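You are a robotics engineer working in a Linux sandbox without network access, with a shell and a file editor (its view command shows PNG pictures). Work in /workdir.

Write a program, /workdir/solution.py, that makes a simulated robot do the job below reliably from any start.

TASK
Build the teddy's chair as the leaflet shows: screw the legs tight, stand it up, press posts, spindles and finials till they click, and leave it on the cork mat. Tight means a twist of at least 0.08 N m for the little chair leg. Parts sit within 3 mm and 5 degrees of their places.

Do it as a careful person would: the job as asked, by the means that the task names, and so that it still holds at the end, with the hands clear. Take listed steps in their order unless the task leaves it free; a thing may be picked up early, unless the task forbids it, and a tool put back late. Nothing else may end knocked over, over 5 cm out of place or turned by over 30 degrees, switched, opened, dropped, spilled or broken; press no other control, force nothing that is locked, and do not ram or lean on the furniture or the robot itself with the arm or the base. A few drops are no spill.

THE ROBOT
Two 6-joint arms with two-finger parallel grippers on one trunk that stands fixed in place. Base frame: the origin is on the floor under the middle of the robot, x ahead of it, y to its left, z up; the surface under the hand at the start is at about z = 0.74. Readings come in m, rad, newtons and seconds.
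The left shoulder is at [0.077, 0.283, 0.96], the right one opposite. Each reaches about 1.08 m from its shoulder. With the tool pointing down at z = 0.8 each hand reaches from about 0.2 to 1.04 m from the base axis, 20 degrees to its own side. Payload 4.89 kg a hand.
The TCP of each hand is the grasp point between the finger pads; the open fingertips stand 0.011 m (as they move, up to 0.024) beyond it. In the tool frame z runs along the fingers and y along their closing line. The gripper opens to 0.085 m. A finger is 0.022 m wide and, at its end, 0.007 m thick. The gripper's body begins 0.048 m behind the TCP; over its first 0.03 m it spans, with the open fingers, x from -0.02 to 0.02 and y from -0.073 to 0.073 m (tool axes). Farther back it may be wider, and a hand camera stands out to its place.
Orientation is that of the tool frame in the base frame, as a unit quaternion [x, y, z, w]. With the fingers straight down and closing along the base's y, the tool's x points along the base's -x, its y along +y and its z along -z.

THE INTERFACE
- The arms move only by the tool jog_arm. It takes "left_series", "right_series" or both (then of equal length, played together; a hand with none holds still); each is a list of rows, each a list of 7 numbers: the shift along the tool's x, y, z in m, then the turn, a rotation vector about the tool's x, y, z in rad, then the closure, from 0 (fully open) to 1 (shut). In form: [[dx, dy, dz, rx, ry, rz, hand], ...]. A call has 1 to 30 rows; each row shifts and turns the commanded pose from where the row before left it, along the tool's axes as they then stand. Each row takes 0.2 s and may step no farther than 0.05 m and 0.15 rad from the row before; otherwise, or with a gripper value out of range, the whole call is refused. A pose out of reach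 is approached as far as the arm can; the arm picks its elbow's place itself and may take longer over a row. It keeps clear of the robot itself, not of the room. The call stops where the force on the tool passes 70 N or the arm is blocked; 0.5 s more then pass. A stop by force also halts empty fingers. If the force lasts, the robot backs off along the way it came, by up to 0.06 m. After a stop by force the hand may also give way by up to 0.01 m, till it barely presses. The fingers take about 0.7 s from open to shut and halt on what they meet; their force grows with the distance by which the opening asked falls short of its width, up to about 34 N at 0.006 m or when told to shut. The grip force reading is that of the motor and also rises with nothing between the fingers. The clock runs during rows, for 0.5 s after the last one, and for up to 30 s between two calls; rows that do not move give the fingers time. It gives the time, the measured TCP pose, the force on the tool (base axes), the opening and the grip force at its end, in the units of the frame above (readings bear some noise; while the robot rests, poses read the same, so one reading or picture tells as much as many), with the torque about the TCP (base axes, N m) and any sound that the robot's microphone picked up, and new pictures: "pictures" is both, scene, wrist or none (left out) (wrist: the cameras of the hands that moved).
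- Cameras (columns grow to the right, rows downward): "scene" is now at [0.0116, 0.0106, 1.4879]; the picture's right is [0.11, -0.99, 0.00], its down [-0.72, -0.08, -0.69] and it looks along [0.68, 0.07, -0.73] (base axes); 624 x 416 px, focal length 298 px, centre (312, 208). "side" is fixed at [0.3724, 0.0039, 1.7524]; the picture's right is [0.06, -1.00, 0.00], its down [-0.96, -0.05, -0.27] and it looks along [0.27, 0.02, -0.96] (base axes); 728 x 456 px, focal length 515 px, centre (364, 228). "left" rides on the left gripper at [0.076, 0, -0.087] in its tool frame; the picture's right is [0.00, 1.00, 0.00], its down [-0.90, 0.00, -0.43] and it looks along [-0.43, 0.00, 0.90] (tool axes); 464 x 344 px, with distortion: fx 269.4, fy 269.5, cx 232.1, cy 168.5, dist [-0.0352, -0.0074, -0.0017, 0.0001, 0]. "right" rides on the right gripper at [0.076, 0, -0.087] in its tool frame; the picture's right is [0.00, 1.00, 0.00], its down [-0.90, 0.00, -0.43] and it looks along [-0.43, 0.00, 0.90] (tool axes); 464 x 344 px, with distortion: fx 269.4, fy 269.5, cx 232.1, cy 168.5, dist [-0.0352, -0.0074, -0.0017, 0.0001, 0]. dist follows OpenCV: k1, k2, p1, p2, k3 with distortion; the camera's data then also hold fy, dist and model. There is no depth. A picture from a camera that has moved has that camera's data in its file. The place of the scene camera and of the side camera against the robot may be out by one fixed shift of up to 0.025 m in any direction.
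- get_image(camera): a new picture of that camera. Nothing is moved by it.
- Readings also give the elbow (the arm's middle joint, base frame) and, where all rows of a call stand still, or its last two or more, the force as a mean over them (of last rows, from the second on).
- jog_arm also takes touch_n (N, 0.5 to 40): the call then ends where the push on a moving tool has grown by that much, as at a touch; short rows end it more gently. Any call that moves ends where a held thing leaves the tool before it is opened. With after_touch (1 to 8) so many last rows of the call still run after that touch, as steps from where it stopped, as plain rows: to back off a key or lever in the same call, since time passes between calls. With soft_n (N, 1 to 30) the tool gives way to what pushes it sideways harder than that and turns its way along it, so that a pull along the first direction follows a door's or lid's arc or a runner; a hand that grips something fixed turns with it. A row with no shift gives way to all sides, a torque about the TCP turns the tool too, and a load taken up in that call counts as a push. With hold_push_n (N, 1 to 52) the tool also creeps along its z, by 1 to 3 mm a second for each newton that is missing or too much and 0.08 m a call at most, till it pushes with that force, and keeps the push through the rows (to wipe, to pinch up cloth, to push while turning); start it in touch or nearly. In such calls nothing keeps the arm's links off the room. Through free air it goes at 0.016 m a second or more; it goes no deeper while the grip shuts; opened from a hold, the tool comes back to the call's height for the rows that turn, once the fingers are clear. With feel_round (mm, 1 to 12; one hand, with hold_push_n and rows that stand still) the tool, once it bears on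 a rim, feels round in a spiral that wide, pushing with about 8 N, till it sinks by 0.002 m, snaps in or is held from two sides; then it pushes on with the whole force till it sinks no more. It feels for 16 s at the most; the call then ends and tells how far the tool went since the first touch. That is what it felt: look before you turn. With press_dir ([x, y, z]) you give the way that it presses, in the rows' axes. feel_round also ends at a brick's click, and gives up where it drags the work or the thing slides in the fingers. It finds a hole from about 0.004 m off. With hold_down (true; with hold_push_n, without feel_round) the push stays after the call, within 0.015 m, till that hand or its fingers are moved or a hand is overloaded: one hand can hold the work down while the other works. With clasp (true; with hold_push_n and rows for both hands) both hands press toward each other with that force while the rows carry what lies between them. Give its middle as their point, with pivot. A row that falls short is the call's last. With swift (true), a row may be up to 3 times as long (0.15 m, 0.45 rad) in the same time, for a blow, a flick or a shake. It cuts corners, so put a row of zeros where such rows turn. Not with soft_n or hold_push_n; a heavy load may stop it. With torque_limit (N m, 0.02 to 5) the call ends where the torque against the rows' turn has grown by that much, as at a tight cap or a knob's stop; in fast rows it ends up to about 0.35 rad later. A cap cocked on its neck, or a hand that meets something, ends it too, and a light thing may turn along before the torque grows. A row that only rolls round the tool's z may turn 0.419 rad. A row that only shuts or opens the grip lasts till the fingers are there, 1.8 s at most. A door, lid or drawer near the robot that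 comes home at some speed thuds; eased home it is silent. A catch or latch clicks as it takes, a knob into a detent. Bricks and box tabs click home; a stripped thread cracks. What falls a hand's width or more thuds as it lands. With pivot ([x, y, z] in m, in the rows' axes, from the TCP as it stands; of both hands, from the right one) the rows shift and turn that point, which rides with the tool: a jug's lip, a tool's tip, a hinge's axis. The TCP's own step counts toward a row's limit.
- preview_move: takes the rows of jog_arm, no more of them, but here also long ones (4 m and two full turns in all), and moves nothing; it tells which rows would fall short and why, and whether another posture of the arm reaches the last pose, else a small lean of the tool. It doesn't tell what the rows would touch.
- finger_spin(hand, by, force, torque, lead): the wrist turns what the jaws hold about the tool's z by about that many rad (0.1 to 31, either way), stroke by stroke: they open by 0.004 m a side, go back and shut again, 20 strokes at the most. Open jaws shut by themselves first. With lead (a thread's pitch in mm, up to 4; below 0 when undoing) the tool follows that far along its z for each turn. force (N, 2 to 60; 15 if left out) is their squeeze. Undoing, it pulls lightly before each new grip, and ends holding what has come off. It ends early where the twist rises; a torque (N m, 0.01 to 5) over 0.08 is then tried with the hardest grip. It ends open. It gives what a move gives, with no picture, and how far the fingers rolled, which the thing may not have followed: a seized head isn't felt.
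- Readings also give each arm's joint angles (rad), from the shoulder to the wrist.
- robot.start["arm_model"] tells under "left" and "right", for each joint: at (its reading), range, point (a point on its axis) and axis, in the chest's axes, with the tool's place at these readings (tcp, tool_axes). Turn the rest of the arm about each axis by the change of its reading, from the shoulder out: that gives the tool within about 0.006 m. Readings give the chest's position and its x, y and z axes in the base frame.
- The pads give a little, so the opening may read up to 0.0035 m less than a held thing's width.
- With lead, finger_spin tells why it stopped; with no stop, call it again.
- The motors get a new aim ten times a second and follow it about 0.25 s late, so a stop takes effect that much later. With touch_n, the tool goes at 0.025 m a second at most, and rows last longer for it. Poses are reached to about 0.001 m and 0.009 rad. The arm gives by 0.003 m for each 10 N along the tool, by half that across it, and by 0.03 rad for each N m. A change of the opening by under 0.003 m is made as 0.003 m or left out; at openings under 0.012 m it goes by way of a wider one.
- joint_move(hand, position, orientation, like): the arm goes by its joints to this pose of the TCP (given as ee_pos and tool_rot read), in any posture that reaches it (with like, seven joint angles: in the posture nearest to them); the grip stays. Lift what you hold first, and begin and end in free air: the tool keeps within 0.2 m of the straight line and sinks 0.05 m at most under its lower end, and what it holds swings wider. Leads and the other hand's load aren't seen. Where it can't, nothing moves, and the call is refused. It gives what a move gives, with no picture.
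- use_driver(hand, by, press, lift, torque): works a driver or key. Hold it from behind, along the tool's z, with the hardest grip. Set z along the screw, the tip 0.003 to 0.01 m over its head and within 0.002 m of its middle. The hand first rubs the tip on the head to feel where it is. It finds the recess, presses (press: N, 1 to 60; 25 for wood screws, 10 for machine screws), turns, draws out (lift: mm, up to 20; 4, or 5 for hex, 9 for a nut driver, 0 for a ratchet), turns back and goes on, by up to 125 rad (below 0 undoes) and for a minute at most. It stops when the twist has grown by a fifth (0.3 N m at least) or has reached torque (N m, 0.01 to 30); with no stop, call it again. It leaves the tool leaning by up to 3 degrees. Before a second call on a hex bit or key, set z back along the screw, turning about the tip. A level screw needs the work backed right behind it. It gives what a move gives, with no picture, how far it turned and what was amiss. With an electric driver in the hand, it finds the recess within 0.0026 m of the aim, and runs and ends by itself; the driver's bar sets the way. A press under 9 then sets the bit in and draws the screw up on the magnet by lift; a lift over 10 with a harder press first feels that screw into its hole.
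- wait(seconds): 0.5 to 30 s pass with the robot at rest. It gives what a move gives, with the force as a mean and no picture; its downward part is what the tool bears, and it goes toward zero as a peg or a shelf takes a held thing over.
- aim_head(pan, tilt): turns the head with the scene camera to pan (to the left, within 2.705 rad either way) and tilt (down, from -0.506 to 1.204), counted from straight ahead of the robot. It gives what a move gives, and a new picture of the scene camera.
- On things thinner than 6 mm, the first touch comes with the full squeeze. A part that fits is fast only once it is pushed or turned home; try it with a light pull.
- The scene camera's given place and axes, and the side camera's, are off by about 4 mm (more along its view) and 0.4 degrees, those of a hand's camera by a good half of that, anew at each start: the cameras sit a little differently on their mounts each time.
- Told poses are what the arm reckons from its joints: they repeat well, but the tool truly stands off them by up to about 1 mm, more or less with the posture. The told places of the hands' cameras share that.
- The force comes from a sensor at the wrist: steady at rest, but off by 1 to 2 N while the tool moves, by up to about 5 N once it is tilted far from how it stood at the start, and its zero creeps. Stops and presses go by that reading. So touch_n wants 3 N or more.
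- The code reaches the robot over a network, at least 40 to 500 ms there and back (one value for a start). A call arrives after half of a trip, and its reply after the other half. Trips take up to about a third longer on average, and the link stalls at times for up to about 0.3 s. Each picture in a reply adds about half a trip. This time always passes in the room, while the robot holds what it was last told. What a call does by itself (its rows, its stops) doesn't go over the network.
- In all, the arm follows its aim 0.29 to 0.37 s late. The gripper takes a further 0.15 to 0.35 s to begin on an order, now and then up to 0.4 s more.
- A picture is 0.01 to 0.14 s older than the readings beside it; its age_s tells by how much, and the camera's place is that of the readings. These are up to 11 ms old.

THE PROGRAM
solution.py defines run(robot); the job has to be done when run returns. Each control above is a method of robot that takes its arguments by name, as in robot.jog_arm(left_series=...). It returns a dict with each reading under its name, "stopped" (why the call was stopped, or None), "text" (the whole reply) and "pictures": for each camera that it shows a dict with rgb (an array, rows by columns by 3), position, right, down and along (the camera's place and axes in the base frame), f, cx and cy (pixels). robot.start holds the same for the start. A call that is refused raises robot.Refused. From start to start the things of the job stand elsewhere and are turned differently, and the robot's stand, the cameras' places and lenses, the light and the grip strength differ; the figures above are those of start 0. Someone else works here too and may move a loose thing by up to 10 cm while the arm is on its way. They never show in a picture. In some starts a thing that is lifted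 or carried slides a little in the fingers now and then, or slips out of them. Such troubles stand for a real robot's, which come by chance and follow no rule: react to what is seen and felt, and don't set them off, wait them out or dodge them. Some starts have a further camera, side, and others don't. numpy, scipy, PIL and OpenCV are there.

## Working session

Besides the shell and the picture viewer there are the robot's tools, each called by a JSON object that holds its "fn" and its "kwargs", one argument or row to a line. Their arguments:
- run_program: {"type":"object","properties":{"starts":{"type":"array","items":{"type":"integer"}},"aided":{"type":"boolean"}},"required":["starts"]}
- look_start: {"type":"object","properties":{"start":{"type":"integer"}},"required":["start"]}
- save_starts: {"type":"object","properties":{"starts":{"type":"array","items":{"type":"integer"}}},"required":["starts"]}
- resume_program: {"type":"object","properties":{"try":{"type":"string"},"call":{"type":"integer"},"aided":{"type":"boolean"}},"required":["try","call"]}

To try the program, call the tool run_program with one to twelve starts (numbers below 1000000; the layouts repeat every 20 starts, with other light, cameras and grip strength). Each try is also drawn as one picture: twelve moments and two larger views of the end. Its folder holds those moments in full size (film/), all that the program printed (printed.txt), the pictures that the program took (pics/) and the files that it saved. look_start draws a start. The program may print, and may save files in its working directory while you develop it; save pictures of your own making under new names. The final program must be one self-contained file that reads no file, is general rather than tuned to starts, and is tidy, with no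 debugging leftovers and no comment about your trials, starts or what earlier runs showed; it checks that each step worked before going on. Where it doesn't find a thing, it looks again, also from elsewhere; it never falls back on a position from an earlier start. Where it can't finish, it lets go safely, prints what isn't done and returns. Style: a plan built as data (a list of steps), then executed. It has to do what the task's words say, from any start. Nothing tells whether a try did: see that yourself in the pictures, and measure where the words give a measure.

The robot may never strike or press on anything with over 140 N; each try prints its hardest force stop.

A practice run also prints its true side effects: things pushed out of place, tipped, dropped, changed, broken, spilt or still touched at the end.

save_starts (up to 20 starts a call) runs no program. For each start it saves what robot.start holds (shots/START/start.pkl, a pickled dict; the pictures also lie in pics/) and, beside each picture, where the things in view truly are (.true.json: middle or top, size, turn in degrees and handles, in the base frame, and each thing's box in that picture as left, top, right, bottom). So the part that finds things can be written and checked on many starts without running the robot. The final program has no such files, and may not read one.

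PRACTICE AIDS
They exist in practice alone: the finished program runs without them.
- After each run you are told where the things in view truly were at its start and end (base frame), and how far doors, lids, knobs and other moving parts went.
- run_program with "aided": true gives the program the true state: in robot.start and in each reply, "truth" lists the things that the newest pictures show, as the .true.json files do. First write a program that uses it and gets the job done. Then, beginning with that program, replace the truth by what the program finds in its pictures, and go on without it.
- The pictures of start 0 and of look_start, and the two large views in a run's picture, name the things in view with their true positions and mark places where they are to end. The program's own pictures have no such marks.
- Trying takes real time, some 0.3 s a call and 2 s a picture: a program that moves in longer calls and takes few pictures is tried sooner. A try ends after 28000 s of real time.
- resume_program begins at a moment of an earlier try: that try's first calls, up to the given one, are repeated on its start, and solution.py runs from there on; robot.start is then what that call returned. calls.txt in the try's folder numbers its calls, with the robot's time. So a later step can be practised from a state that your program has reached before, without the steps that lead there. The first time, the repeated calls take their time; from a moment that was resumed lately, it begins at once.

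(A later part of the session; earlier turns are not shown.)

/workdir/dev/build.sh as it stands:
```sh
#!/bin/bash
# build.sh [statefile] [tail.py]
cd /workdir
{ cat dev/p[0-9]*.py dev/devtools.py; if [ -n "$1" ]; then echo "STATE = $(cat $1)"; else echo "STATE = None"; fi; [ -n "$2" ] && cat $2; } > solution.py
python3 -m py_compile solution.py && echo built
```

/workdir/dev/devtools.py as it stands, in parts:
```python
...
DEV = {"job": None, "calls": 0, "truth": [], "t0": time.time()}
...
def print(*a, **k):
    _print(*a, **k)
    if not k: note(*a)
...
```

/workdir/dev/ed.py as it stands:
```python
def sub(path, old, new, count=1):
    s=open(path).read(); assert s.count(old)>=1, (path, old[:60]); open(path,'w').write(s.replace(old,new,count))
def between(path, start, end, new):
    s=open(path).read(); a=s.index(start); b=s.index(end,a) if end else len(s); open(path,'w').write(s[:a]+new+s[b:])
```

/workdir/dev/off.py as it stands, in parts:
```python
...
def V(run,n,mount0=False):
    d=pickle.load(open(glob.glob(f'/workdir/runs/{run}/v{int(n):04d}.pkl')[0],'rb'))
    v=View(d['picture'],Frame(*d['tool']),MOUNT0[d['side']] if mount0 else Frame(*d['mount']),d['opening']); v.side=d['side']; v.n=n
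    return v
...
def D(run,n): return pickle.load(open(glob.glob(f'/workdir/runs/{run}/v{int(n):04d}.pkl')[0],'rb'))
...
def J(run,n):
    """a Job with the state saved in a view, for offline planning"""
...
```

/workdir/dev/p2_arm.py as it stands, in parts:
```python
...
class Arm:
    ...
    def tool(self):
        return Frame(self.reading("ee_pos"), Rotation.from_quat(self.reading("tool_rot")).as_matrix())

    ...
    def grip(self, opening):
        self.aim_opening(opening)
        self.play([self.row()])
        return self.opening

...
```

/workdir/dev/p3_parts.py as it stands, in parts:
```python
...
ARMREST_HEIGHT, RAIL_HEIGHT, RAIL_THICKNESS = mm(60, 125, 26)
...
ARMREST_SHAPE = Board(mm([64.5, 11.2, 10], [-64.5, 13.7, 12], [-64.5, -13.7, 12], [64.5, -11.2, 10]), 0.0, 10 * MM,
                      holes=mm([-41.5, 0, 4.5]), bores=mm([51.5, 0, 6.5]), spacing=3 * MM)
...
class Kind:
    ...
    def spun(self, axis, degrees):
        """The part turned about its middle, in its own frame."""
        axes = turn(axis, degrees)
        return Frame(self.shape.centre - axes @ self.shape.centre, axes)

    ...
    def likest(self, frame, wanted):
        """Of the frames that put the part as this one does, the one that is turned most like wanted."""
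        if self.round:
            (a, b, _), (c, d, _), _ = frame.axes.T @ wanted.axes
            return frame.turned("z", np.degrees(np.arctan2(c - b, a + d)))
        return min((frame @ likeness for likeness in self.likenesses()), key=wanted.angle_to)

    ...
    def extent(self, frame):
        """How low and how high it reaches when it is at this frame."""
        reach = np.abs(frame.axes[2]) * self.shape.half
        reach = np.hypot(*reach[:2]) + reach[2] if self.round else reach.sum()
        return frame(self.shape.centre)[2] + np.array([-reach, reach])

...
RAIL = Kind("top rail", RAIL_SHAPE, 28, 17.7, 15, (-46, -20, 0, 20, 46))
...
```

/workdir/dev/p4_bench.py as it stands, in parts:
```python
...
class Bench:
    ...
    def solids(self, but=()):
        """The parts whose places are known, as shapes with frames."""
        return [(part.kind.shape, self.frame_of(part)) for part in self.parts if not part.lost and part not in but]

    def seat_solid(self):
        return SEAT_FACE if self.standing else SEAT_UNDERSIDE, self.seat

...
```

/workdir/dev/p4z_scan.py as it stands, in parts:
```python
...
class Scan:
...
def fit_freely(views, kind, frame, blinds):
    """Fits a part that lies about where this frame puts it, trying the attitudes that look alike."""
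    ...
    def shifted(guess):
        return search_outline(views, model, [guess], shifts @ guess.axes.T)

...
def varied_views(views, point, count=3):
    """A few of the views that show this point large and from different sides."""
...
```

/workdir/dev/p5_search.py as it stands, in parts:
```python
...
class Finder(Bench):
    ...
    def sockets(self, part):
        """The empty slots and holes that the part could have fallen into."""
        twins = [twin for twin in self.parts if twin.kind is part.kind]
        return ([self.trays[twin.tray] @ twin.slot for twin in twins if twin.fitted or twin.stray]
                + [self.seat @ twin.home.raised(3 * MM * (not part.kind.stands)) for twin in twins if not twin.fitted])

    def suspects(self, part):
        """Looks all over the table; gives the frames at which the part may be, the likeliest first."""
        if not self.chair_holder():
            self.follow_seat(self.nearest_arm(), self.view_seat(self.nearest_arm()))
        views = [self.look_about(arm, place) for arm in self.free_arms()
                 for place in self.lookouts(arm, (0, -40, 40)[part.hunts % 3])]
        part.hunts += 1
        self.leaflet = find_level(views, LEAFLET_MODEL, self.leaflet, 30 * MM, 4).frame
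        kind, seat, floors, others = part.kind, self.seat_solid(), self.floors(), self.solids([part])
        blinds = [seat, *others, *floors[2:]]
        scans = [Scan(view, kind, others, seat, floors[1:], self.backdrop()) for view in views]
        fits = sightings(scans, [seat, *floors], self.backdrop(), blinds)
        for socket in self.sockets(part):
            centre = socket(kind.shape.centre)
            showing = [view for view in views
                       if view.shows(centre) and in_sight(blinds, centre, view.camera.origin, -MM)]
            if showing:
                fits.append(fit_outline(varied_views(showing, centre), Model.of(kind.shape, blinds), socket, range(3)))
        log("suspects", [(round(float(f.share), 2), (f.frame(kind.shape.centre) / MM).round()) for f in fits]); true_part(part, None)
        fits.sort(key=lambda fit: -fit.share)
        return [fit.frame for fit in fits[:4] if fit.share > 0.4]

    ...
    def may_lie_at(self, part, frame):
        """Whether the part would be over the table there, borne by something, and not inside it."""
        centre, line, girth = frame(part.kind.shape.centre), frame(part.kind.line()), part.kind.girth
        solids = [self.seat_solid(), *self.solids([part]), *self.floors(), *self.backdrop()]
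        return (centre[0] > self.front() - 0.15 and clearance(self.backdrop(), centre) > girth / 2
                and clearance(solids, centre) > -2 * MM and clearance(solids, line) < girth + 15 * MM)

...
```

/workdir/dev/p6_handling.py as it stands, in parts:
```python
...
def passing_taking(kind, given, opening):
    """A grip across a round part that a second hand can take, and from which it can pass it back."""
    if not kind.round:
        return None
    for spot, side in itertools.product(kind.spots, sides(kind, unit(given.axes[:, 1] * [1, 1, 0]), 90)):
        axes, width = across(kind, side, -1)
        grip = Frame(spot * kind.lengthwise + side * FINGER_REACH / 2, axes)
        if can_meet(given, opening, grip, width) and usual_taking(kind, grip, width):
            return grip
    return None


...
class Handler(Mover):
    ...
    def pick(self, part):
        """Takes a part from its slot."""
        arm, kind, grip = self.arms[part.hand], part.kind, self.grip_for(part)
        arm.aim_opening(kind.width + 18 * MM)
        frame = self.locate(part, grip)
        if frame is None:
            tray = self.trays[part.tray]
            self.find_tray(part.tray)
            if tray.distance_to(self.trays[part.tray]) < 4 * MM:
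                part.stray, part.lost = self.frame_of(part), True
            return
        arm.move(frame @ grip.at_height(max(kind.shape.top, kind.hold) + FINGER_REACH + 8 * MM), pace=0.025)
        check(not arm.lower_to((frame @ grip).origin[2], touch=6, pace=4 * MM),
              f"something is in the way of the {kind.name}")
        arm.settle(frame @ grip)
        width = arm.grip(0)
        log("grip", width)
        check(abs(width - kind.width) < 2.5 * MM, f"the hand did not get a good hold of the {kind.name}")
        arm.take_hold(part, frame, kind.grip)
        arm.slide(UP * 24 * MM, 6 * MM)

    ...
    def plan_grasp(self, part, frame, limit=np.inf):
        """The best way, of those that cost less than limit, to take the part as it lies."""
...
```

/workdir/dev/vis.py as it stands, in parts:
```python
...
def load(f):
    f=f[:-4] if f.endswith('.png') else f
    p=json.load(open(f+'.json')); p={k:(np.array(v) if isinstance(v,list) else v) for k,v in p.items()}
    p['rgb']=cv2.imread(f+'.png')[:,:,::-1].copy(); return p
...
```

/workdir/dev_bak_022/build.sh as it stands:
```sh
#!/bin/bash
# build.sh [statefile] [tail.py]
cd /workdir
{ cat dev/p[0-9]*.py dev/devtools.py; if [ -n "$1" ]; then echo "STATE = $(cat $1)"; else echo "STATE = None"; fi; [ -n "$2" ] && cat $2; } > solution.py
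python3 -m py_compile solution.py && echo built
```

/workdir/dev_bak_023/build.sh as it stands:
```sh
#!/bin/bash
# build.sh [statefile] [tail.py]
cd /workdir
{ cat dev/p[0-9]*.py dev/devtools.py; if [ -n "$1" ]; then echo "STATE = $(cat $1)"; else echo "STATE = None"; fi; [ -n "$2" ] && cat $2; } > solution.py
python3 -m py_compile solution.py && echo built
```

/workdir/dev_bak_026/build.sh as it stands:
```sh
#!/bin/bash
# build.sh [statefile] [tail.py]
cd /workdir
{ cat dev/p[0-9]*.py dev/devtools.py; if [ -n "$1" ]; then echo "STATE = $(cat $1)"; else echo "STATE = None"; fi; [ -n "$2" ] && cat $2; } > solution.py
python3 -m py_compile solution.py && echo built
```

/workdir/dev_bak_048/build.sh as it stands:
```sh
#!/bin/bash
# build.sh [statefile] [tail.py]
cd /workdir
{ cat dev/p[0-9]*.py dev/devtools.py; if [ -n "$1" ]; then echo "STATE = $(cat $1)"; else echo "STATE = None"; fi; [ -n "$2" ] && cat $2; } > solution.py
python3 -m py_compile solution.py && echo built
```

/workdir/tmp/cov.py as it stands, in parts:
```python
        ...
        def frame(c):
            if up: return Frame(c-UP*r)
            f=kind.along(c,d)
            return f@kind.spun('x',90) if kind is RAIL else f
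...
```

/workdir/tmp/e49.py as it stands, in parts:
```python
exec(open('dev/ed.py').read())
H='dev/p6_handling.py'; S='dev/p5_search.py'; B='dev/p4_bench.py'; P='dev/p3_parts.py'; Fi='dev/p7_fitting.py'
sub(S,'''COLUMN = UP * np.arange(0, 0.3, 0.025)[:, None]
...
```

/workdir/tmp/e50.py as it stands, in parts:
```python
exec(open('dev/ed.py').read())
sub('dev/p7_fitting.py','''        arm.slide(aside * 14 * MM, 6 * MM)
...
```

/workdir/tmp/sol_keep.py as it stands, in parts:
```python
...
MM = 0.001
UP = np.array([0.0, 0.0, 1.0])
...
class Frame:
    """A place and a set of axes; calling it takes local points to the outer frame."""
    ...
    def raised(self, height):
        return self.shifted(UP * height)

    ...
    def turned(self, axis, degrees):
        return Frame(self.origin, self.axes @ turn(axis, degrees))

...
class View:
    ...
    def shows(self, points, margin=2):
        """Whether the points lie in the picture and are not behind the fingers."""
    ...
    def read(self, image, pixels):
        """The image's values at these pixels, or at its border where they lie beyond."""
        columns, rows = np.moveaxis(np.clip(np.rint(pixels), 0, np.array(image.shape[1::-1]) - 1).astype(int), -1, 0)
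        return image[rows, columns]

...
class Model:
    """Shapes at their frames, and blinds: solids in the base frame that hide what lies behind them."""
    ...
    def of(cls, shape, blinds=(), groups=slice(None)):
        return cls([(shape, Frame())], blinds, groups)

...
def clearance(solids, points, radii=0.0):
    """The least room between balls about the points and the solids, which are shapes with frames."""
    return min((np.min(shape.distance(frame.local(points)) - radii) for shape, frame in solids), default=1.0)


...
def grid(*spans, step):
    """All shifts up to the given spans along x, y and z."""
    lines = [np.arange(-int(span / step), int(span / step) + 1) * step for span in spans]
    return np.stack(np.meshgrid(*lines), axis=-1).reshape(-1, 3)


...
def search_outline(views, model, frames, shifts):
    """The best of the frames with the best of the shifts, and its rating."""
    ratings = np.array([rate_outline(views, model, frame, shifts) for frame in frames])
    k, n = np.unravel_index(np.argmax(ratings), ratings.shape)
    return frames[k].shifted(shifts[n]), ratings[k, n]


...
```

```bash
cd /workdir; cat > tmp/a8.py <<'E'
exec(open('/workdir/dev/off.py').read())
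def log(*a): pass
cases=pickle.load(open('tmp/flat_cases.pkl','rb'))
cases=[c for i,c in enumerate(cases) if c[0]!='048_start48' or i<3]
for R_,n,k,t in cases:
    ns=[m for m in sorted(int(f[-8:-4]) for f in glob.glob(f'/workdir/runs/{R_}/v*.pkl')) if n-30<m<=n and D(R_,m)['tag']]
    j=J(R_,ns[-1]); part=j.parts[k]; kind=part.kind
    views=[V(R_,m) for m in ns]
    blinds=[j.seat_solid(),*j.solids([part])]
    near=varied_views([v for v in views if v.shows(j.seat.origin)],j.seat.origin,4)
    for level in (0,70*MM):
      for roll in ((0,90) if kind is RAIL else (0,)):
        t0=time.time()
        lying=kind.spun('x',roll); lying=lying.shifted(-UP*kind.extent(lying)[0])
        frames=[j.seat.raised(level).turned('z',yaw)@lying for yaw in range(0,180,3)]
        f,r=search_outline(near,Model.of(kind.shape),frames,grid(90*MM,90*MM,0,step=2.5*MM))
        t1=time.time()
        fit=fit_freely(near,kind,f,blinds)
        print(R_,n,len(near),level,roll,round(r,2),(f(kind.shape.centre)-t['centre'])/MM,'fit',round(fit.share,2),(fit.frame(kind.shape.centre)-t['centre'])/MM,f'{t1-t0:.0f}+{time.time()-t1:.0f}s',flush=True)
E
timeout 570 python3 tmp/a8.py
```

```text
048_start48 740 4 0 0 0.2 [ 72.23  77.34 -74.  ] fit 0.38 [ 64.04  79.1  -72.21] 14+1s
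048_start48 740 4 0 90 0.24 [ 62.23  77.34 -78.  ] fit 0.45 [ 43.98  81.55 -76.65] 11+1s
048_start48 740 4 0.07 0 0.4 [-0.27 -0.16 -4.  ] fit 0.97 [-0.19  0.34 -3.74] 14+1s
048_start48 740 4 0.07 90 0.24 [104.73  54.84  -8.  ] fit 0.5 [112.65  59.23 -12.5 ] 11+1s
048_start48 773 4 0 0 0.25 [ 92.11  82.02 -74.  ] fit 0.48 [ 96.62  82.69 -82.27] 13+1s
048_start48 773 4 0 90 0.23 [ 59.61  44.52 -78.  ] fit 0.34 [ 67.34  37.42 -80.68] 10+1s
048_start48 773 4 0.07 0 0.42 [-0.39 -0.48 -4.  ] fit 0.93 [-0.44  0.71 -4.17] 13+1s
048_start48 773 4 0.07 90 0.25 [-2.89  9.52 -8.  ] fit 0.93 [-0.43  0.72 -4.17] 10+1s
048_start48 814 4 0 0 0.22 [ 59.88   2.19 -74.  ] fit 0.3 [ 60.23  -1.4  -78.8 ] 14+1s
048_start48 814 4 0 90 0.24 [ 74.88  14.69 -78.  ] fit 0.38 [ 70.39  18.11 -81.35] 11+1s
048_start48 814 4 0.07 0 0.36 [-0.12 -0.31 -4.  ] fit 0.81 [-0.26  0.17 -3.51] 13+1s
048_start48 814 4 0.07 90 0.19 [132.38  64.69  -8.  ] fit 0.54 [119.73  70.06  -4.8 ] 11+1s
048_start52 363 4 0 0 0.49 [-6.18  3.88  0.  ] fit 0.82 [ 0.97  0.01 -0.98] 12+1s
048_start52 363 4 0.07 0 0.16 [-41.18 -51.12  70.  ] fit 0.38 [-44.29 -46.21  68.35] 12+1s
048_start52 402 4 0 0 0.46 [-6.16  3.98  0.  ] fit 0.9 [ 2.33 -0.53 -0.77] 12+1s
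048_start52 402 4 0.07 0 0.15 [-56.16 -58.52  70.  ] fit 0.37 [-57.88 -72.23  68.89] 12+1s
048_start52 517 4 0 0 0.44 [-6.17  4.02  0.  ] fit 0.82 [ 2.23 -1.05 -1.01] 13+1s
048_start52 517 4 0.07 0 0.11 [ 33.83 -45.98  70.  ] fit 0.48 [ 34.27 -47.92  71.98] 13+1s
048_start52 566 4 0 0 0.51 [-6.37  3.75  0.  ] fit 0.82 [ 0.92  0.19 -0.77] 13+1s
048_start52 566 4 0.07 0 0.16 [-81.37  -1.25  70.  ] fit 0.36 [-67.45 -16.58  71.06] 13+1s
048_start52 605 4 0 0 0.47 [-6.34  3.84  0.  ] fit 0.88 [ 2.31 -0.56 -0.8 ] 13+1s
048_start52 605 4 0.07 0 0.16 [-56.34 -56.16  70.  ] fit 0.37 [-57.86 -66.    70.13] 12+1s
048_start52 654 4 0 0 0.44 [-6.33  3.89  0.  ] fit 0.83 [ 2.14 -1.16 -1.27] 13+1s
048_start52 654 4 0.07 0 0.11 [-36.33 -58.61  70.  ] fit 0.38 [-27.76 -67.18  71.47] 13+1s
048_start54 462 4 0 0 0.55 [-10.82   2.38   0.  ] fit 0.97 [ 0.11 -0.19 -0.53] 13+1s
048_start54 462 4 0.07 0 0.15 [-55.82  24.88  70.  ] fit 0.34 [-53.85  28.37  66.83] 13+1s
048_start54 508 4 0 0 0.37 [-8.45  2.35  0.  ] fit 0.93 [-0.12 -0.11 -0.7 ] 14+1s
048_start54 508 4 0.07 0 0.19 [ -73.45 -107.65   70.  ] fit 0.49 [ -75.77 -105.07   71.49] 13+1s
```

```bash
cd /workdir; sed -n '/STEP 15/,/STEP 16/p' runs/048_start52/log.txt | grep -v "^    TRUE \[\|lead \|TRUELOST\| seat " | cut -c1-190 | head -52 | grep -v "^    TRUEPART \[\] "
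```

```text
#321 t=746.2 STEP 15 put on part 9 (armrest)
#324 t=755.3 tray 1.0 [0.17 0.53 0.  ]
#324 t=755.3 part armrest 0.88 [0.14 0.36 0.  ] -0.01
#327 t=761.0 grip 0.0257
#328 t=762.8 carry 26 [816, 816, 816, 816, 816, 816, 816, 816, 816, 816, 826, 865, 902, 940, 959, 995, 1027, 1065, 1065, 1065, 1065, 1027, 1027, 1065, 1065, 1070] 90
#328 t=762.8 INJECT 8 0.7161009405038807 20
#329 t=768.6 TEXT heard: thud
put on part 9 (armrest): DEV drop
#331 t=772.3 TROUBLE
#363 t=823.4 suspects [(0.45, array([639., 338., 771.])), (0.31, array([625., -31., 955.])), (0.3, array([661.,  96., 955.]))]
#370 t=862.8 freely [(0.48, 0.3), (0.52, 0.35), (0.46, 0.41), (0.46, 0.38)]
#370 t=862.8 closely left Fit(frame=[637.5 341.1 770.6] mm, yaw 110.76, tilt 104.41, share=0.34911242603550297, shares=array([0.33, 0.  , 0.  , 0.37]))
put on part 9 (armrest): the armrest is not to be found
#370 t=862.8 TROUBLE
#402 t=923.9 freely [(0.6, 0.37), (0.54, 0.42), (0.61, 0.38), (0.62, 0.37)]
#402 t=923.9 freely [(1.0, 0.66), (1.03, 0.68), (1.03, 0.71), (0.99, 0.7)]
#402 t=923.9 suspects [(0.37, array([652.,  78., 905.])), (0.71, array([674., 150., 761.])), (0.45, array([640., 339., 773.])), (0.31, array([623., -28., 956.])), (0.35, array([664.,  95., 9
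#409 t=966.6 freely [(1.18, 0.57), (0.82, 0.44), (1.14, 0.6), (1.24, 0.69)]
#409 t=966.6 closely left Fit(frame=[664.3 151.2 763.5] mm, yaw -163.76, tilt 93.17, share=0.686046511627907, shares=array([0.65, 0.  , 0.  , 0.73]))
#415 t=987.5 freely [(0.51, 0.37), (0.44, 0.36), (0.42, 0.33), (0.46, 0.38)]
#415 t=987.5 closely left Fit(frame=[640.4 348.2 772.9] mm, yaw 100.98, tilt 96.08, share=0.37058823529411766, shares=array([0.37, 0.  , 0.  , 0.37]))
#415 t=987.5 grasp 9.6 left lean 28 [-58.25 -16.28   5.  ] [0.5  0.87 0.  ] [-38.28  11.48   1.44] (-4.276530330232942, 0.42611518611431903)
#423 t=1011.3 grip 0.0 [ 0.32 -0.17 -0.3 ]
put on part 9 (armrest): the hand did not get a good hold of the armrest
#423 t=1011.3 TROUBLE
#434 t=1042.2 freely [(1.26, 0.71), (1.31, 0.72), (0.83, 0.49), (0.73, 0.42)]
#434 t=1042.2 closely left Fit(frame=[668.4 148.5 767.3] mm, yaw -46.47, tilt 94.75, share=0.7192982456140351, shares=array([0.75, 0.  , 0.  , 0.68]))
#434 t=1042.2 grasp 11.1 left lean 48 [34.19 14.75  5.  ] [-0.71 -0.71  0.  ] [-76.48  23.28  -3.76] (-5.422897787490514, 0.43181208733472815)
#440 t=1066.7 grip 0.0 [ 0.32  0.06 -0.07]
put on part 9 (armrest): the hand did not get a good hold of the armrest
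#440 t=1066.7 TROUBLE
#451 t=1098.1 freely [(1.27, 0.7), (1.21, 0.67), (0.81, 0.49), (0.83, 0.46)]
#451 t=1098.1 closely left Fit(frame=[680.5 144.5 770.2] mm, yaw 145.43, tilt 94.97, share=0.6976744186046512, shares=array([0.66, 0.  , 0.  , 0.74]))
#451 t=1098.1 grasp 11.5 right lean 47 [-59.19 -14.75   5.  ] [0.71 0.71 0.  ] [-38.28  11.6   -1.12] (-56.13219332288071, 0.18770523142416018)
#457 t=1121.8 grip 0.0 [-0.41  0.44  0.98]
put on part 9 (armrest): the hand did not get a good hold of the armrest
#457 t=1121.8 TROUBLE
#469 t=1154.9 freely [(1.29, 0.72), (1.23, 0.67), (1.01, 0.62), (1.0, 0.58)]
#469 t=1154.9 closely left Fit(frame=[693.6 140.4 769.6] mm, yaw -27.92, tilt 95.25, share=0.7167630057803468, shares=array([0.71, 0.  , 0.  , 0.73]))
#469 t=1154.9 grasp 17.0 right lean 61 [68.89  6.    5.  ] [-0.87 -0.5   0.  ] [-38.28  11.56  -0.72] (129.67731664121595, 0.17075508929517524)
#478 t=1183.7 grip 0.0 [-0.43  0.34  0.07]
put on part 9 (armrest): the hand did not get a good hold of the armrest
#478 t=1183.7 TROUBLE
#490 t=1217.9 freely [(1.27, 0.69), (0.49, 0.39), (1.15, 0.62), (0.91, 0.5)]
#490 t=1217.9 closely left Fit(frame=[672.  146.7 775.1] mm, yaw 154.74, tilt 94.92, share=0.6857142857142857, shares=array([0.65, 0.  , 0.  , 0.73]))
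```

```bash
cd /workdir; cat > tmp/e51.py <<'E'
exec(open('dev/ed.py').read())
H='dev/p6_handling.py'; S='dev/p5_search.py'
sub(S,'''    def suspects(self, part):
''','''    def spot_on_chair(self, kind, views, blinds):
        """Fits a flat part on the seat or across the armrests, where its colour does not give it away."""
        views = varied_views([view for view in views if view.shows(self.seat.origin)] or views, self.seat.origin, 4)
        attitudes = [kind.spun("x", roll) for roll in ((0, 90) if kind is RAIL else (0,))]
        frames = [self.seat.raised(level - kind.extent(attitude)[0]).turned("z", yaw) @ attitude
                  for level in (0, ARMREST_HEIGHT + ARMREST_SHAPE.top) for attitude in attitudes
                  for yaw in range(0, 180, 3)]
        frame, _ = search_outline(views, Model.of(kind.shape), frames, grid(90 * MM, 90 * MM, 0, step=2.5 * MM))
        return fit_freely(views, kind, frame, blinds)

    def suspects(self, part):
''')
sub(S,'''        for socket in self.sockets(part):
''','''        if not kind.round:
            fits.append(self.spot_on_chair(kind, views, blinds))
        for socket in self.sockets(part):
''')
sub(S,'''clearance(solids, line) < girth + 15 * MM)''','''clearance(solids, line) < girth + 9 * MM)''')
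sub(H,'''        width = arm.grip(0)
        log("grip", width, (arm.tool.origin - tool.origin) / MM)
''','''        width, part.lost = arm.grip(0), True
        log("grip", width, (arm.tool.origin - tool.origin) / MM)
''')
E
python3 tmp/e51.py; cat > tmp/t38.py <<'E'
DEV["last"]=11
E
cat > tmp/a9.py <<'E'
exec(open('/workdir/dev/off.py').read())
def log(*a): pass
cases=pickle.load(open('tmp/flat_cases.pkl','rb'))
for R_,n,k,t in cases[:1]+cases[-3:-1]:
    ns=[m for m in sorted(int(f[-8:-4]) for f in glob.glob(f'/workdir/runs/{R_}/v*.pkl')) if n-30<m<=n and D(R_,m)['tag']]
    j=J(R_,ns[-1]); part=j.parts[k]; kind=part.kind; t0=time.time()
    fit=j.spot_on_chair(kind,[V(R_,m) for m in ns],[j.seat_solid(),*j.solids([part])])
    print(R_,round(fit.share,2),(fit.frame(kind.shape.centre)-t['centre'])/MM,j.may_lie_at(part,fit.frame),round(time.time()-t0))
    g=j.plan_grasp(part,kind.likest(fit.frame,Frame())); print(g and (g.cost,g.arm.side,g.withdrawal/MM,g.rise/MM))
E
python3 tmp/a9.py; grep -n "INJECT" -A4 runs/048_start38/log.txt | cut -c1-150 | head; grep -n "INJECT 13" -A6 runs/048_start52/log.txt | cut -c1-150
```

```text
048_start48 0.97 [-0.19  0.34 -3.74] True 55
(np.float64(16.66087784067164), 'right', array([0., 0., 6.]), array([ 0.  ,  0.  , 83.89]))
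048_start52 0.83 [ 2.14 -1.16 -1.27] True 28
(np.float64(12.626441253503017), 'right', array([0., 0., 6.]), array([-20.09, -13.13, 155.97]))
048_start54 0.97 [ 0.11 -0.19 -0.53] True 27
(np.float64(4.267163548944859), 'left', array([0., 0., 6.]), array([  0.  ,   0.  , 154.72]))
101:#256 t=577.3 INJECT 4 0.6511046123293077 18
102-#257 t=582.6 TEXT heard: thud
103-press in part 5 (back post): DEV drop
104-#259 t=585.6 TROUBLE
105-    TRUE [('mat', [766, -62, 744], -115.0, None), ('seat', [760, -30, 878], 58.0, 0), ('armrest', [748, 217, 773], -120.0, 0), ('armrest', [715, 3
395:#1016 t=2563.2 INJECT 13 0.8259701668958807 33
396-put on part 14 (top rail): DEV drop
397-#1020 t=2575.6 TROUBLE
398-    TRUE [('mat', [647, 27, 744], -107.0, None), ('seat', [650, 29, 878], 72.0, 0), ('armrest', [664, 95, 952], 72.0, 0), ('armrest', [623, -32, 9
399-#1024 t=2580.7 carry 3 [1076, 1064, 1077] 0
400-#1026 t=2583.4 seat 0.49 0.34 [646.5  29.2 887. ] mm, yaw 161.55, tilt 0.00 [5.06 0.93 0.  ]
401-#1028 t=2587.1 find seat [(0.8, 0.74), (0.19, 0.78), (0.21, 0.35), (0.12, 0.18), (0.76, 0.7), (0.22, 0.2), (0.18, 0.26), (0.27, 0.32)] [650.3  29.
```

```bash
cd /workdir; cat > dev/rs.sh <<'E'
#!/bin/bash
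# rs.sh run view index last : builds a resume from the state saved with a view
cd /workdir
python3 - "$@" <<'P'
import sys,pickle
r,n,i,last=sys.argv[1],*map(int,sys.argv[2:5])
d=pickle.load(open(f'runs/{r}/v{n:04d}.pkl','rb'))
open('tmp/state.txt','w').write(repr((n,i,d['state'])))
open('tmp/t.py','w').write(f'DEV["last"]={last}\n')
P
bash dev/build.sh tmp/state.txt tmp/t.py
E
ls runs/048_start38/v026*; bash dev/rs.sh 048_start38 $(ls runs/048_start38/v026* | head -1 | sed 's/.*v0//; s/.pkl//') 11 12
```

```text
runs/048_start38/v0265.pkl
runs/048_start38/v0268.pkl
built
```

{"fn": "resume_program", "kwargs": {
  "try": "048_start38",
  "call": 265,
  "aided": true
}}

```text
start 38: the program ran to its end; ended at 847 s after 106 calls; force stops 0; side effects: none; picture: runs/049_start38/film.png
truly, at the start (base frame, m): cork mat top [0.766, -0.062, 0.744], turned -115.0 degrees; little chair seat middle [0.766, -0.062, 0.753], turned 65.0 degrees; armrest middle [0.748, 0.217, 0.773], turned -120.0 degrees; armrest middle [0.715, 0.339, 0.773], turned -30.0 degrees; top rail middle [0.63, -0.405, 0.777], turned -90.0 degrees; little chair leg middle [0.845, 0.303, 0.818], turned -120.0 degrees; little chair leg middle [0.812, 0.247, 0.818], turned -120.0 degrees; little chair leg middle [0.789, 0.336, 0.818], turned -120.0 degrees; little chair leg middle [0.756, 0.28, 0.818], turned -120.0 degrees; back post middle [0.81, -0.345, 0.824], turned -90.0 degrees; back post middle [0.81, -0.465, 0.824], turned -90.0 degrees; short arm post middle [0.695, -0.345, 0.789], turned -90.0 degrees; short arm post middle [0.695, -0.465, 0.789], turned -90.0 degrees; back spindle middle [0.753, -0.345, 0.821], turned -90.0 degrees; back spindle middle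 [0.78, -0.405, 0.821], turned -90.0 degrees; back spindle middle [0.753, -0.465, 0.821], turned -90.0 degrees
truly, at the end (base frame, m): cork mat top [0.767, -0.061, 0.744], turned -115.0 degrees; little chair seat middle [0.761, -0.03, 0.878], turned 58.0 degrees; armrest middle [0.748, 0.217, 0.773], turned -120.0 degrees; armrest middle [0.715, 0.339, 0.773], turned -30.0 degrees; top rail middle [0.63, -0.405, 0.777], turned -90.0 degrees; little chair leg middle [0.75, 0.033, 0.811], turned -130.0 degrees; little chair leg middle [0.772, -0.093, 0.811], turned -131.0 degrees; little chair leg middle [0.7, -0.049, 0.811], turned -131.0 degrees; little chair leg middle [0.822, -0.011, 0.811], turned -130.0 degrees; back post middle [0.746, 0.056, 0.951], turned -112.0 degrees; back post middle [0.677, -0.056, 0.951], turned -122.0 degrees; short arm post middle [0.695, -0.345, 0.789], turned -90.0 degrees; short arm post middle [0.695, -0.465, 0.789], turned -90.0 degrees; back spindle middle [0.753, -0.345, 0.821], turned -90.0 degrees; back spindle middle [0.78, -0.405, 0.821], turned -90.0 degrees; back spindle middle [0.753, -0.465, 0.821], turned -90.0 degrees
```

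```bash
cd /workdir; grep "grasp\|carry" runs/049_start38/log.txt | cut -c1-170; bash dev/rs.sh 048_start41 756 18 19
```

```text
#299 t=682.2 grasp 13.1 left lean 32 [-10.86 -17.72 102.65] [ 0.45  0.74 -0.5 ] [26.72 75.44  5.44] (-102.00955409413369, 0.06259381687678234)
#339 t=777.8 carry 17 [1039, 1001, 963, 935, 939, 943, 945, 947, 947, 947, 929, 942, 980, 1018, 1056, 1056, 1056] 0
#359 t=819.5 carry 28 [929, 929, 929, 929, 929, 929, 929, 929, 929, 929, 929, 929, 909, 909, 909, 909, 913, 913, 942, 980, 1018, 1056, 1056, 1056, 1056, 1056, 1056, 1056]
built
```

{"fn": "resume_program", "kwargs": {
  "try": "048_start41",
  "call": 756,
  "aided": true
}}

```text
start 41: the program ran to its end; ended at 2147 s after 117 calls; force stops 0; side effects: none; picture: runs/050_start41/film.png
truly, at the start (base frame, m): cork mat top [0.69, -0.131, 0.744], turned -79.0 degrees; little chair seat middle [0.69, -0.131, 0.753], turned 101.0 degrees; armrest middle [0.765, 0.148, 0.773], turned -95.0 degrees; armrest middle [0.683, 0.244, 0.773], turned -5.0 degrees; top rail middle [0.63, -0.455, 0.777], turned -90.0 degrees; little chair leg middle [0.816, 0.268, 0.818], turned -95.0 degrees; little chair leg middle [0.81, 0.203, 0.818], turned -95.0 degrees; little chair leg middle [0.751, 0.273, 0.818], turned -95.0 degrees; little chair leg middle [0.745, 0.209, 0.818], turned -95.0 degrees; back post middle [0.81, -0.395, 0.824], turned -90.0 degrees; back post middle [0.81, -0.515, 0.824], turned -90.0 degrees; short arm post middle [0.695, -0.395, 0.789], turned -90.0 degrees; short arm post middle [0.695, -0.515, 0.789], turned -90.0 degrees; back spindle middle [0.753, -0.395, 0.821], turned -90.0 degrees; back spindle middle [0.78, -0.455, 0.821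], turned -90.0 degrees; back spindle middle [0.753, -0.515, 0.821], turned -90.0 degrees
truly, at the end (base frame, m): cork mat top [0.69, -0.131, 0.744], turned -79.0 degrees; little chair seat middle [0.68, -0.113, 0.878], turned 53.0 degrees; armrest middle [0.714, -0.057, 0.952], turned 53.0 degrees; armrest middle [0.635, -0.163, 0.952], turned 53.0 degrees; top rail middle [0.63, -0.455, 0.777], turned -90.0 degrees; little chair leg middle [0.675, -0.049, 0.811], turned -45.0 degrees; little chair leg middle [0.685, -0.177, 0.811], turned -137.0 degrees; little chair leg middle [0.617, -0.126, 0.811], turned -135.0 degrees; little chair leg middle [0.742, -0.1, 0.811], turned -135.0 degrees; back post middle [0.673, -0.025, 0.951], turned -127.0 degrees; back post middle [0.594, -0.131, 0.951], turned -127.0 degrees; short arm post middle [0.747, -0.081, 0.916], turned -40.0 degrees; short arm post middle [0.668, -0.187, 0.916], turned -37.0 degrees; back spindle middle [0.653, -0.053, 0.949], turned -126.0 degrees; back spindle middle [0.614, -0.104, 0.949], turned -38.0 degrees; back spindle middle [0.633, -0.078, 0.949], turned 143.0 degrees
```

```bash
cd /workdir; grep "grasp\|nudge" runs/050_start41/log.txt | cut -c1-170; bash dev/rs.sh 048_start52 1026 20 23
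```

```text
#790 t=1933.7 grasp 26.3 right lean 29 [ 17.53 -11.17   4.35] [-0.73  0.47  0.5 ] [ 67.44 -42.96   7.68] (-32.27818541337441, 0.12266670135804691)
#815 t=2006.6 grasp 6.2 right lean 1 [-20.     0.07  42.  ] [ 1. -0.  0.] [0. 0. 6.] (-150.60516937101232, 0.25517081334561686)
built
```

{"fn": "resume_program", "kwargs": {
  "try": "048_start52",
  "call": 1026,
  "aided": true
}}

```text
start 52: the program ran to its end; ended at 3165 s after 212 calls; force stops 0; side effects: none; picture: runs/051_start52/film.png
truly, at the start (base frame, m): cork mat top [0.644, 0.027, 0.744], turned -107.0 degrees; little chair seat middle [0.644, 0.027, 0.753], turned 73.0 degrees; armrest middle [0.754, 0.288, 0.773], turned -69.0 degrees; armrest middle [0.639, 0.339, 0.773], turned 21.0 degrees; top rail middle [0.58, -0.305, 0.777], turned -90.0 degrees; little chair leg middle [0.748, 0.418, 0.818], turned -69.0 degrees; little chair leg middle [0.771, 0.357, 0.818], turned -69.0 degrees; little chair leg middle [0.687, 0.395, 0.818], turned -69.0 degrees; little chair leg middle [0.71, 0.334, 0.818], turned -69.0 degrees; back post middle [0.76, -0.245, 0.824], turned -90.0 degrees; back post middle [0.76, -0.365, 0.824], turned -90.0 degrees; short arm post middle [0.645, -0.245, 0.789], turned -90.0 degrees; short arm post middle [0.645, -0.365, 0.789], turned -90.0 degrees; back spindle middle [0.703, -0.245, 0.821], turned -90.0 degrees; back spindle middle [0.73, -0.305, 0.821], turned -90.0 degrees; back spindle middle [0.703, -0.365, 0.821], turned -90.0 degrees
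truly, at the end (base frame, m): cork mat top [0.646, 0.027, 0.744], turned -107.0 degrees; little chair seat middle [0.649, 0.03, 0.878], turned 72.0 degrees; armrest middle [0.663, 0.095, 0.952], turned 72.0 degrees; armrest middle [0.623, -0.032, 0.952], turned 72.0 degrees; top rail middle [0.594, 0.048, 1.029], turned -108.0 degrees; little chair leg middle [0.624, 0.088, 0.811], turned -119.0 degrees; little chair leg middle [0.675, -0.029, 0.811], turned -118.0 degrees; little chair leg middle [0.595, -0.003, 0.811], turned -114.0 degrees; little chair leg middle [0.704, 0.062, 0.811], turned -114.0 degrees; back post middle [0.615, 0.11, 0.951], turned -108.0 degrees; back post middle [0.574, -0.015, 0.951], turned -108.0 degrees; short arm post middle [0.703, 0.082, 0.916], turned 162.0 degrees; short arm post middle [0.662, -0.044, 0.916], turned -18.0 degrees; back spindle middle [0.604, 0.078, 0.949], turned -18.0 degrees; back spindle middle [0.584, 0.017, 0.949], turned -18.0 degrees; back spindle middle [0.594, 0.048, 0.949], turned -19.0 degrees
put on part 14 (top rail): the top rail does not sit well in the hand
put on part 14 (top rail): the top rail did not go in
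```

```bash
cd /workdir; grep -v "^    TRUE \[\|freely\|lead " runs/051_start52/log.txt | cut -c1-170 | head -40; bash dev/rs.sh 048_start48 714 20 23
```

```text
#1026 t=2583.4 STEP 20 put on part 14 (top rail)
#1026 t=2583.4 carry 3 [1077, 1064, 1077] 0
#1028 t=2586.3 held 0.43 [0.51 0.   0.07] [ 0.48  0.   28.9 ] [-13.95   0.38   0.19] 7.461294034472185
put on part 14 (top rail): the top rail does not sit well in the hand
#1028 t=2586.3 TROUBLE
#1035 t=2605.7 laid [  0.61   1.62 151.1 ]
#1042 t=2624.3 closely right Fit(frame=[ 669.1 -494.2  915.7] mm, yaw -2.83, tilt 163.56, share=0.49242424242424243, shares=array([0.51, 0.22, 0.5 ]))
    TRUEPART [] mine [ 668.81 -489.43  899.4 ] [-1.    0.04  0.03] 164
#1045 t=2634.6 seat 0.74 0.84 [649.2  30.3 887. ] mm, yaw 162.33, tilt 0.00 [ 2.86 -0.96  0.  ]
#1070 t=2677.5 suspects [(0.77, array([ 667., -567.,  741.])), (0.69, array([ 665., -598.,  753.])), (0.44, array([639.,   0., 896.])), (0.13, array([ 579., -304.,  776.]
    TRUELOST 13 {'name': 'top rail', 'centre': [0.662, -0.567, 0.749], 'size': [0.168, 0.018, 0.034], 'yaw': 89.0, 'tilt': 90, 'foot_top_z': [0.74, 0.758]}
#1076 t=2723.6 closely right Fit(frame=[ 680.9 -570.4  748.8] mm, yaw 88.36, tilt 102.69, share=0.8741258741258742, shares=array([0.95, 0.23, 0.85]))
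    TRUEPART [(array([-2.35,  3.05,  3.97]), 89.0, 90)] mine [ 664.35 -570.05  745.03] [-0.02 -1.    0.  ] 103
#1076 t=2723.6 nudge right [ 666.2 -671.1  767.6] mm, yaw 88.85, tilt 180.00 [ 0.52 25.99 -0.  ]
#1084 t=2758.7 seat 0.8 0.86 [649.4  30.1 887. ] mm, yaw 162.22, tilt 0.00 [-0.23  0.12  0.  ]
#1109 t=2802.7 suspects [(0.85, array([ 668., -554.,  743.])), (0.49, array([682.,  95., 891.])), (0.02, array([ 582., -306.,  770.])), (0.3, array([ 594.,   45., 1025.])
    TRUELOST 13 {'name': 'top rail', 'centre': [0.663, -0.549, 0.749], 'size': [0.168, 0.018, 0.034], 'yaw': 89.0, 'tilt': 90, 'foot_top_z': [0.74, 0.758]}
#1115 t=2849.5 closely right Fit(frame=[ 681.5 -552.   748.4] mm, yaw 88.50, tilt 102.63, share=0.8689655172413793, shares=array([0.94, 0.46, 0.62]))
    TRUEPART [(array([-1.87,  2.66,  4.29]), 89.0, 90)] mine [ 664.87 -551.66  744.71] [-0.02 -1.    0.  ] 103
#1115 t=2849.5 nudge right [ 666.7 -652.7  767.2] mm, yaw 118.83, tilt 180.00 [ 0.53 25.99 -0.  ]
#1123 t=2885.6 seat 0.82 0.86 [649.4  30.1 887. ] mm, yaw 162.23, tilt 0.00 [0.02 0.05 0.  ]
#1148 t=2928.7 suspects [(0.83, array([ 665., -531.,  746.])), (0.49, array([646., -14., 894.])), (0.17, array([ 581., -307.,  765.])), (0.31, array([ 595.,   49., 1026.]
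    TRUELOST 13 {'name': 'top rail', 'centre': [0.663, -0.53, 0.749], 'size': [0.168, 0.018, 0.034], 'yaw': 90.0, 'tilt': 90, 'foot_top_z': [0.74, 0.758]}
#1154 t=2975.6 closely right Fit(frame=[ 680.  -530.7  748.5] mm, yaw -93.75, tilt 89.79, share=0.9400921658986175, shares=array([0.98, 0.88, 0.5 ]))
    TRUEPART [(array([0.04, 0.5 , 0.39]), 90.0, 90)] mine [ 662.96 -530.5   748.61] [-0.01 -1.   -0.  ] 90
#1154 t=2975.6 grasp 5.1 right lean 0 [ 46.  -16.5  13. ] [0. 1. 0.] [0. 0. 6.] (-72.77373308983164, 0.3161019818040034)
#1159 t=2991.6 grip 0.026 [-0.08 -0.23  0.4 ]
#1167 t=3017.7 examined [0.84] [-1.99  0.42 -0.43] 0.7376423966252167
    TRUEPART [(array([-0.58, -0.65,  1.22]), -20.0, 45)] mine [ 669.58  348.65 1125.78] [ 0.94 -0.34 -0.  ] 46
#1171 t=3026.3 taken 0.018 [ 3.3 -0.7  2.6] [ 0.3 -0.2 -1. ]
#1174 t=3034.7 carry 18 [1133, 1095, 1057, 1019, 981, 943, 950, 988, 1026, 1064, 1064, 1064, 1064, 1064, 1064, 1064, 1064, 1077] -2
#1176 t=3042.1 held 0.74 [0.83 0.75 0.29] [ 0.25  0.   28.18] [-1.7   0.12  0.  ] 0.6021465145701776
    TRUEHELD [(array([ 2.19,  0.22, -0.59]), 0)] seat [(array([-0.36, -0.1 , -9.  ]), -0.2, 0)]
#1176 t=3042.1 seat 0.7 0.72 [649.1  29.9 887. ] mm, yaw 162.30, tilt 0.00 [0.2 0.3 0. ]
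#1179 t=3047.9 touch True [ 0.02  0.09 13.61]
#1182 t=3055.8 gauge -1.685098567851817
put on part 14 (top rail): the top rail did not go in
#1182 t=3055.8 TROUBLE
#1186 t=3062.8 carry 3 [1214, 1176, 1138] 0
#1188 t=3066.4 held 0.74 [0.83 0.77 0.29] [-1.46  0.   26.5 ] [2.42 0.12 0.03] 0.5784652757840639
built
```

{"fn": "resume_program", "kwargs": {
  "try": "048_start48",
  "call": 714,
  "aided": true
}}

```text
start 48: the program ran to its end; ended at 1856 s after 120 calls; force stops 0; side effects: none; picture: runs/052_start48/film.png
truly, at the start (base frame, m): cork mat top [0.744, -0.089, 0.744], turned -73.0 degrees; little chair seat middle [0.744, -0.089, 0.753], turned 107.0 degrees; armrest middle [0.778, 0.192, 0.773], turned -98.0 degrees; armrest middle [0.7, 0.292, 0.773], turned -8.0 degrees; top rail middle [0.63, -0.405, 0.777], turned -90.0 degrees; little chair leg middle [0.834, 0.309, 0.818], turned -98.0 degrees; little chair leg middle [0.825, 0.244, 0.818], turned -98.0 degrees; little chair leg middle [0.769, 0.317, 0.818], turned -98.0 degrees; little chair leg middle [0.761, 0.253, 0.818], turned -98.0 degrees; back post middle [0.81, -0.345, 0.824], turned -90.0 degrees; back post middle [0.81, -0.465, 0.824], turned -90.0 degrees; short arm post middle [0.695, -0.345, 0.789], turned -90.0 degrees; short arm post middle [0.695, -0.465, 0.789], turned -90.0 degrees; back spindle middle [0.753, -0.345, 0.821], turned -90.0 degrees; back spindle middle [0.78, -0.405, 0.821], turned -90.0 degrees; back spindle middle [0.753, -0.465, 0.821], turned -90.0 degrees
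truly, at the end (base frame, m): cork mat top [0.745, -0.089, 0.744], turned -73.0 degrees; little chair seat middle [0.733, -0.074, 0.878], turned 55.0 degrees; armrest middle [0.766, -0.016, 0.952], turned 55.0 degrees; armrest middle [0.691, -0.125, 0.952], turned 56.0 degrees; top rail middle [0.686, -0.041, 1.029], turned 55.0 degrees; little chair leg middle [0.726, -0.01, 0.811], turned -131.0 degrees; little chair leg middle [0.74, -0.137, 0.811], turned -132.0 degrees; little chair leg middle [0.671, -0.089, 0.811], turned -133.0 degrees; little chair leg middle [0.795, -0.058, 0.811], turned -132.0 degrees; back post middle [0.723, 0.013, 0.951], turned -127.0 degrees; back post middle [0.648, -0.095, 0.951], turned -125.0 degrees; short arm post middle [0.8, -0.04, 0.916], turned 145.0 degrees; short arm post middle [0.724, -0.148, 0.916], turned -35.0 degrees; back spindle middle [0.704, -0.015, 0.949], turned 146.0 degrees; back spindle middle [0.667, -0.067, 0.949], turned -34.0 degrees; back spindle middle [0.686, -0.041, 0.949], turned -35.0 degrees
```

```bash
cd /workdir && ls && ls dev && wc -l dev/p*.py && cat dev/final.py | head -80
```

```text
__pycache__
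dev
dev_bak_022
dev_bak_023
dev_bak_026
dev_bak_028
dev_bak_048
pics
runs
shots
solution.py
start0
tmp
ba1.py
build.sh
cases.py
devtools.py
e1.py
e10.py
e11.py
e12.py
e13.py
e14.py
e15.py
e16.py
e17.py
e2.py
e3.py
e4.py
e5.py
e6.py
e7.py
e8.py
e9.py
ed.py
final.py
lib0.py
lint.py
mont.py
off.py
old
p1_vision.py
p2_arm.py
p3_parts.py
p4_bench.py
p4z_scan.py
p5_search.py
p5z_mover.py
p6_handling.py
p7_fitting.py
p8_job.py
profs.py
profs2.py
reach.py
rs.sh
show.sh
slides.py
t1.py
views.py
vis.py
   505 dev/p1_vision.py
   312 dev/p2_arm.py
   184 dev/p3_parts.py
   250 dev/p4_bench.py
   171 dev/p4z_scan.py
   136 dev/p5_search.py
   125 dev/p5z_mover.py
   430 dev/p6_handling.py
   228 dev/p7_fitting.py
   185 dev/p8_job.py
    14 dev/profs.py
     8 dev/profs2.py
  2548 total
"""final.py [out]: the sources without their development lines, with a few checks"""
import ast, glob, re, sys
out = sys.argv[1] if sys.argv[1:] else '/workdir/solution.py'
src = ''.join(open(f).read() for f in sorted(glob.glob('/workdir/dev/p[0-9]*.py')))
src = ''.join(l for l in src.splitlines(True) if not re.match(r'\s*(log|trace|truth|true_part)\(', l))
src = src.rstrip() + '\n'
tree = ast.parse(src)
for w in ('DEV', 'truth', 'trace', 'pickle', 'true_part', 'open\\(', '[^.]log\\(', '; [a-z_.]+\\('):
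    for m in re.finditer(w, src): print('leftover', src.count('\n', 0, m.start()) + 1, m.group())
for n, l in enumerate(src.split('\n'), 1):
    if len(l) > 120 or l != l.rstrip(): print('line', n, len(l), l.strip()[:150])
for f in ast.walk(tree):
    if isinstance(f, ast.FunctionDef):
        names = [n for n in ast.walk(f) if isinstance(n, ast.Name)]
        unused = ({n.id for n in names if isinstance(n.ctx, ast.Store)} | {a.arg for a in f.args.args}) - {n.id for n in names if isinstance(n.ctx, ast.Load)} - {'_', 'self', 'cls'}
        if unused: print('unused in', f.name, unused)
stored = {n.attr for n in ast.walk(tree) if isinstance(n, ast.Attribute) and isinstance(n.ctx, ast.Store)}
print('attributes never read', stored - {n.attr for n in ast.walk(tree) if isinstance(n, ast.Attribute) and isinstance(n.ctx, ast.Load)})
open(out, 'w').write(src)
print(out, src.count('\n'), 'lines')
```

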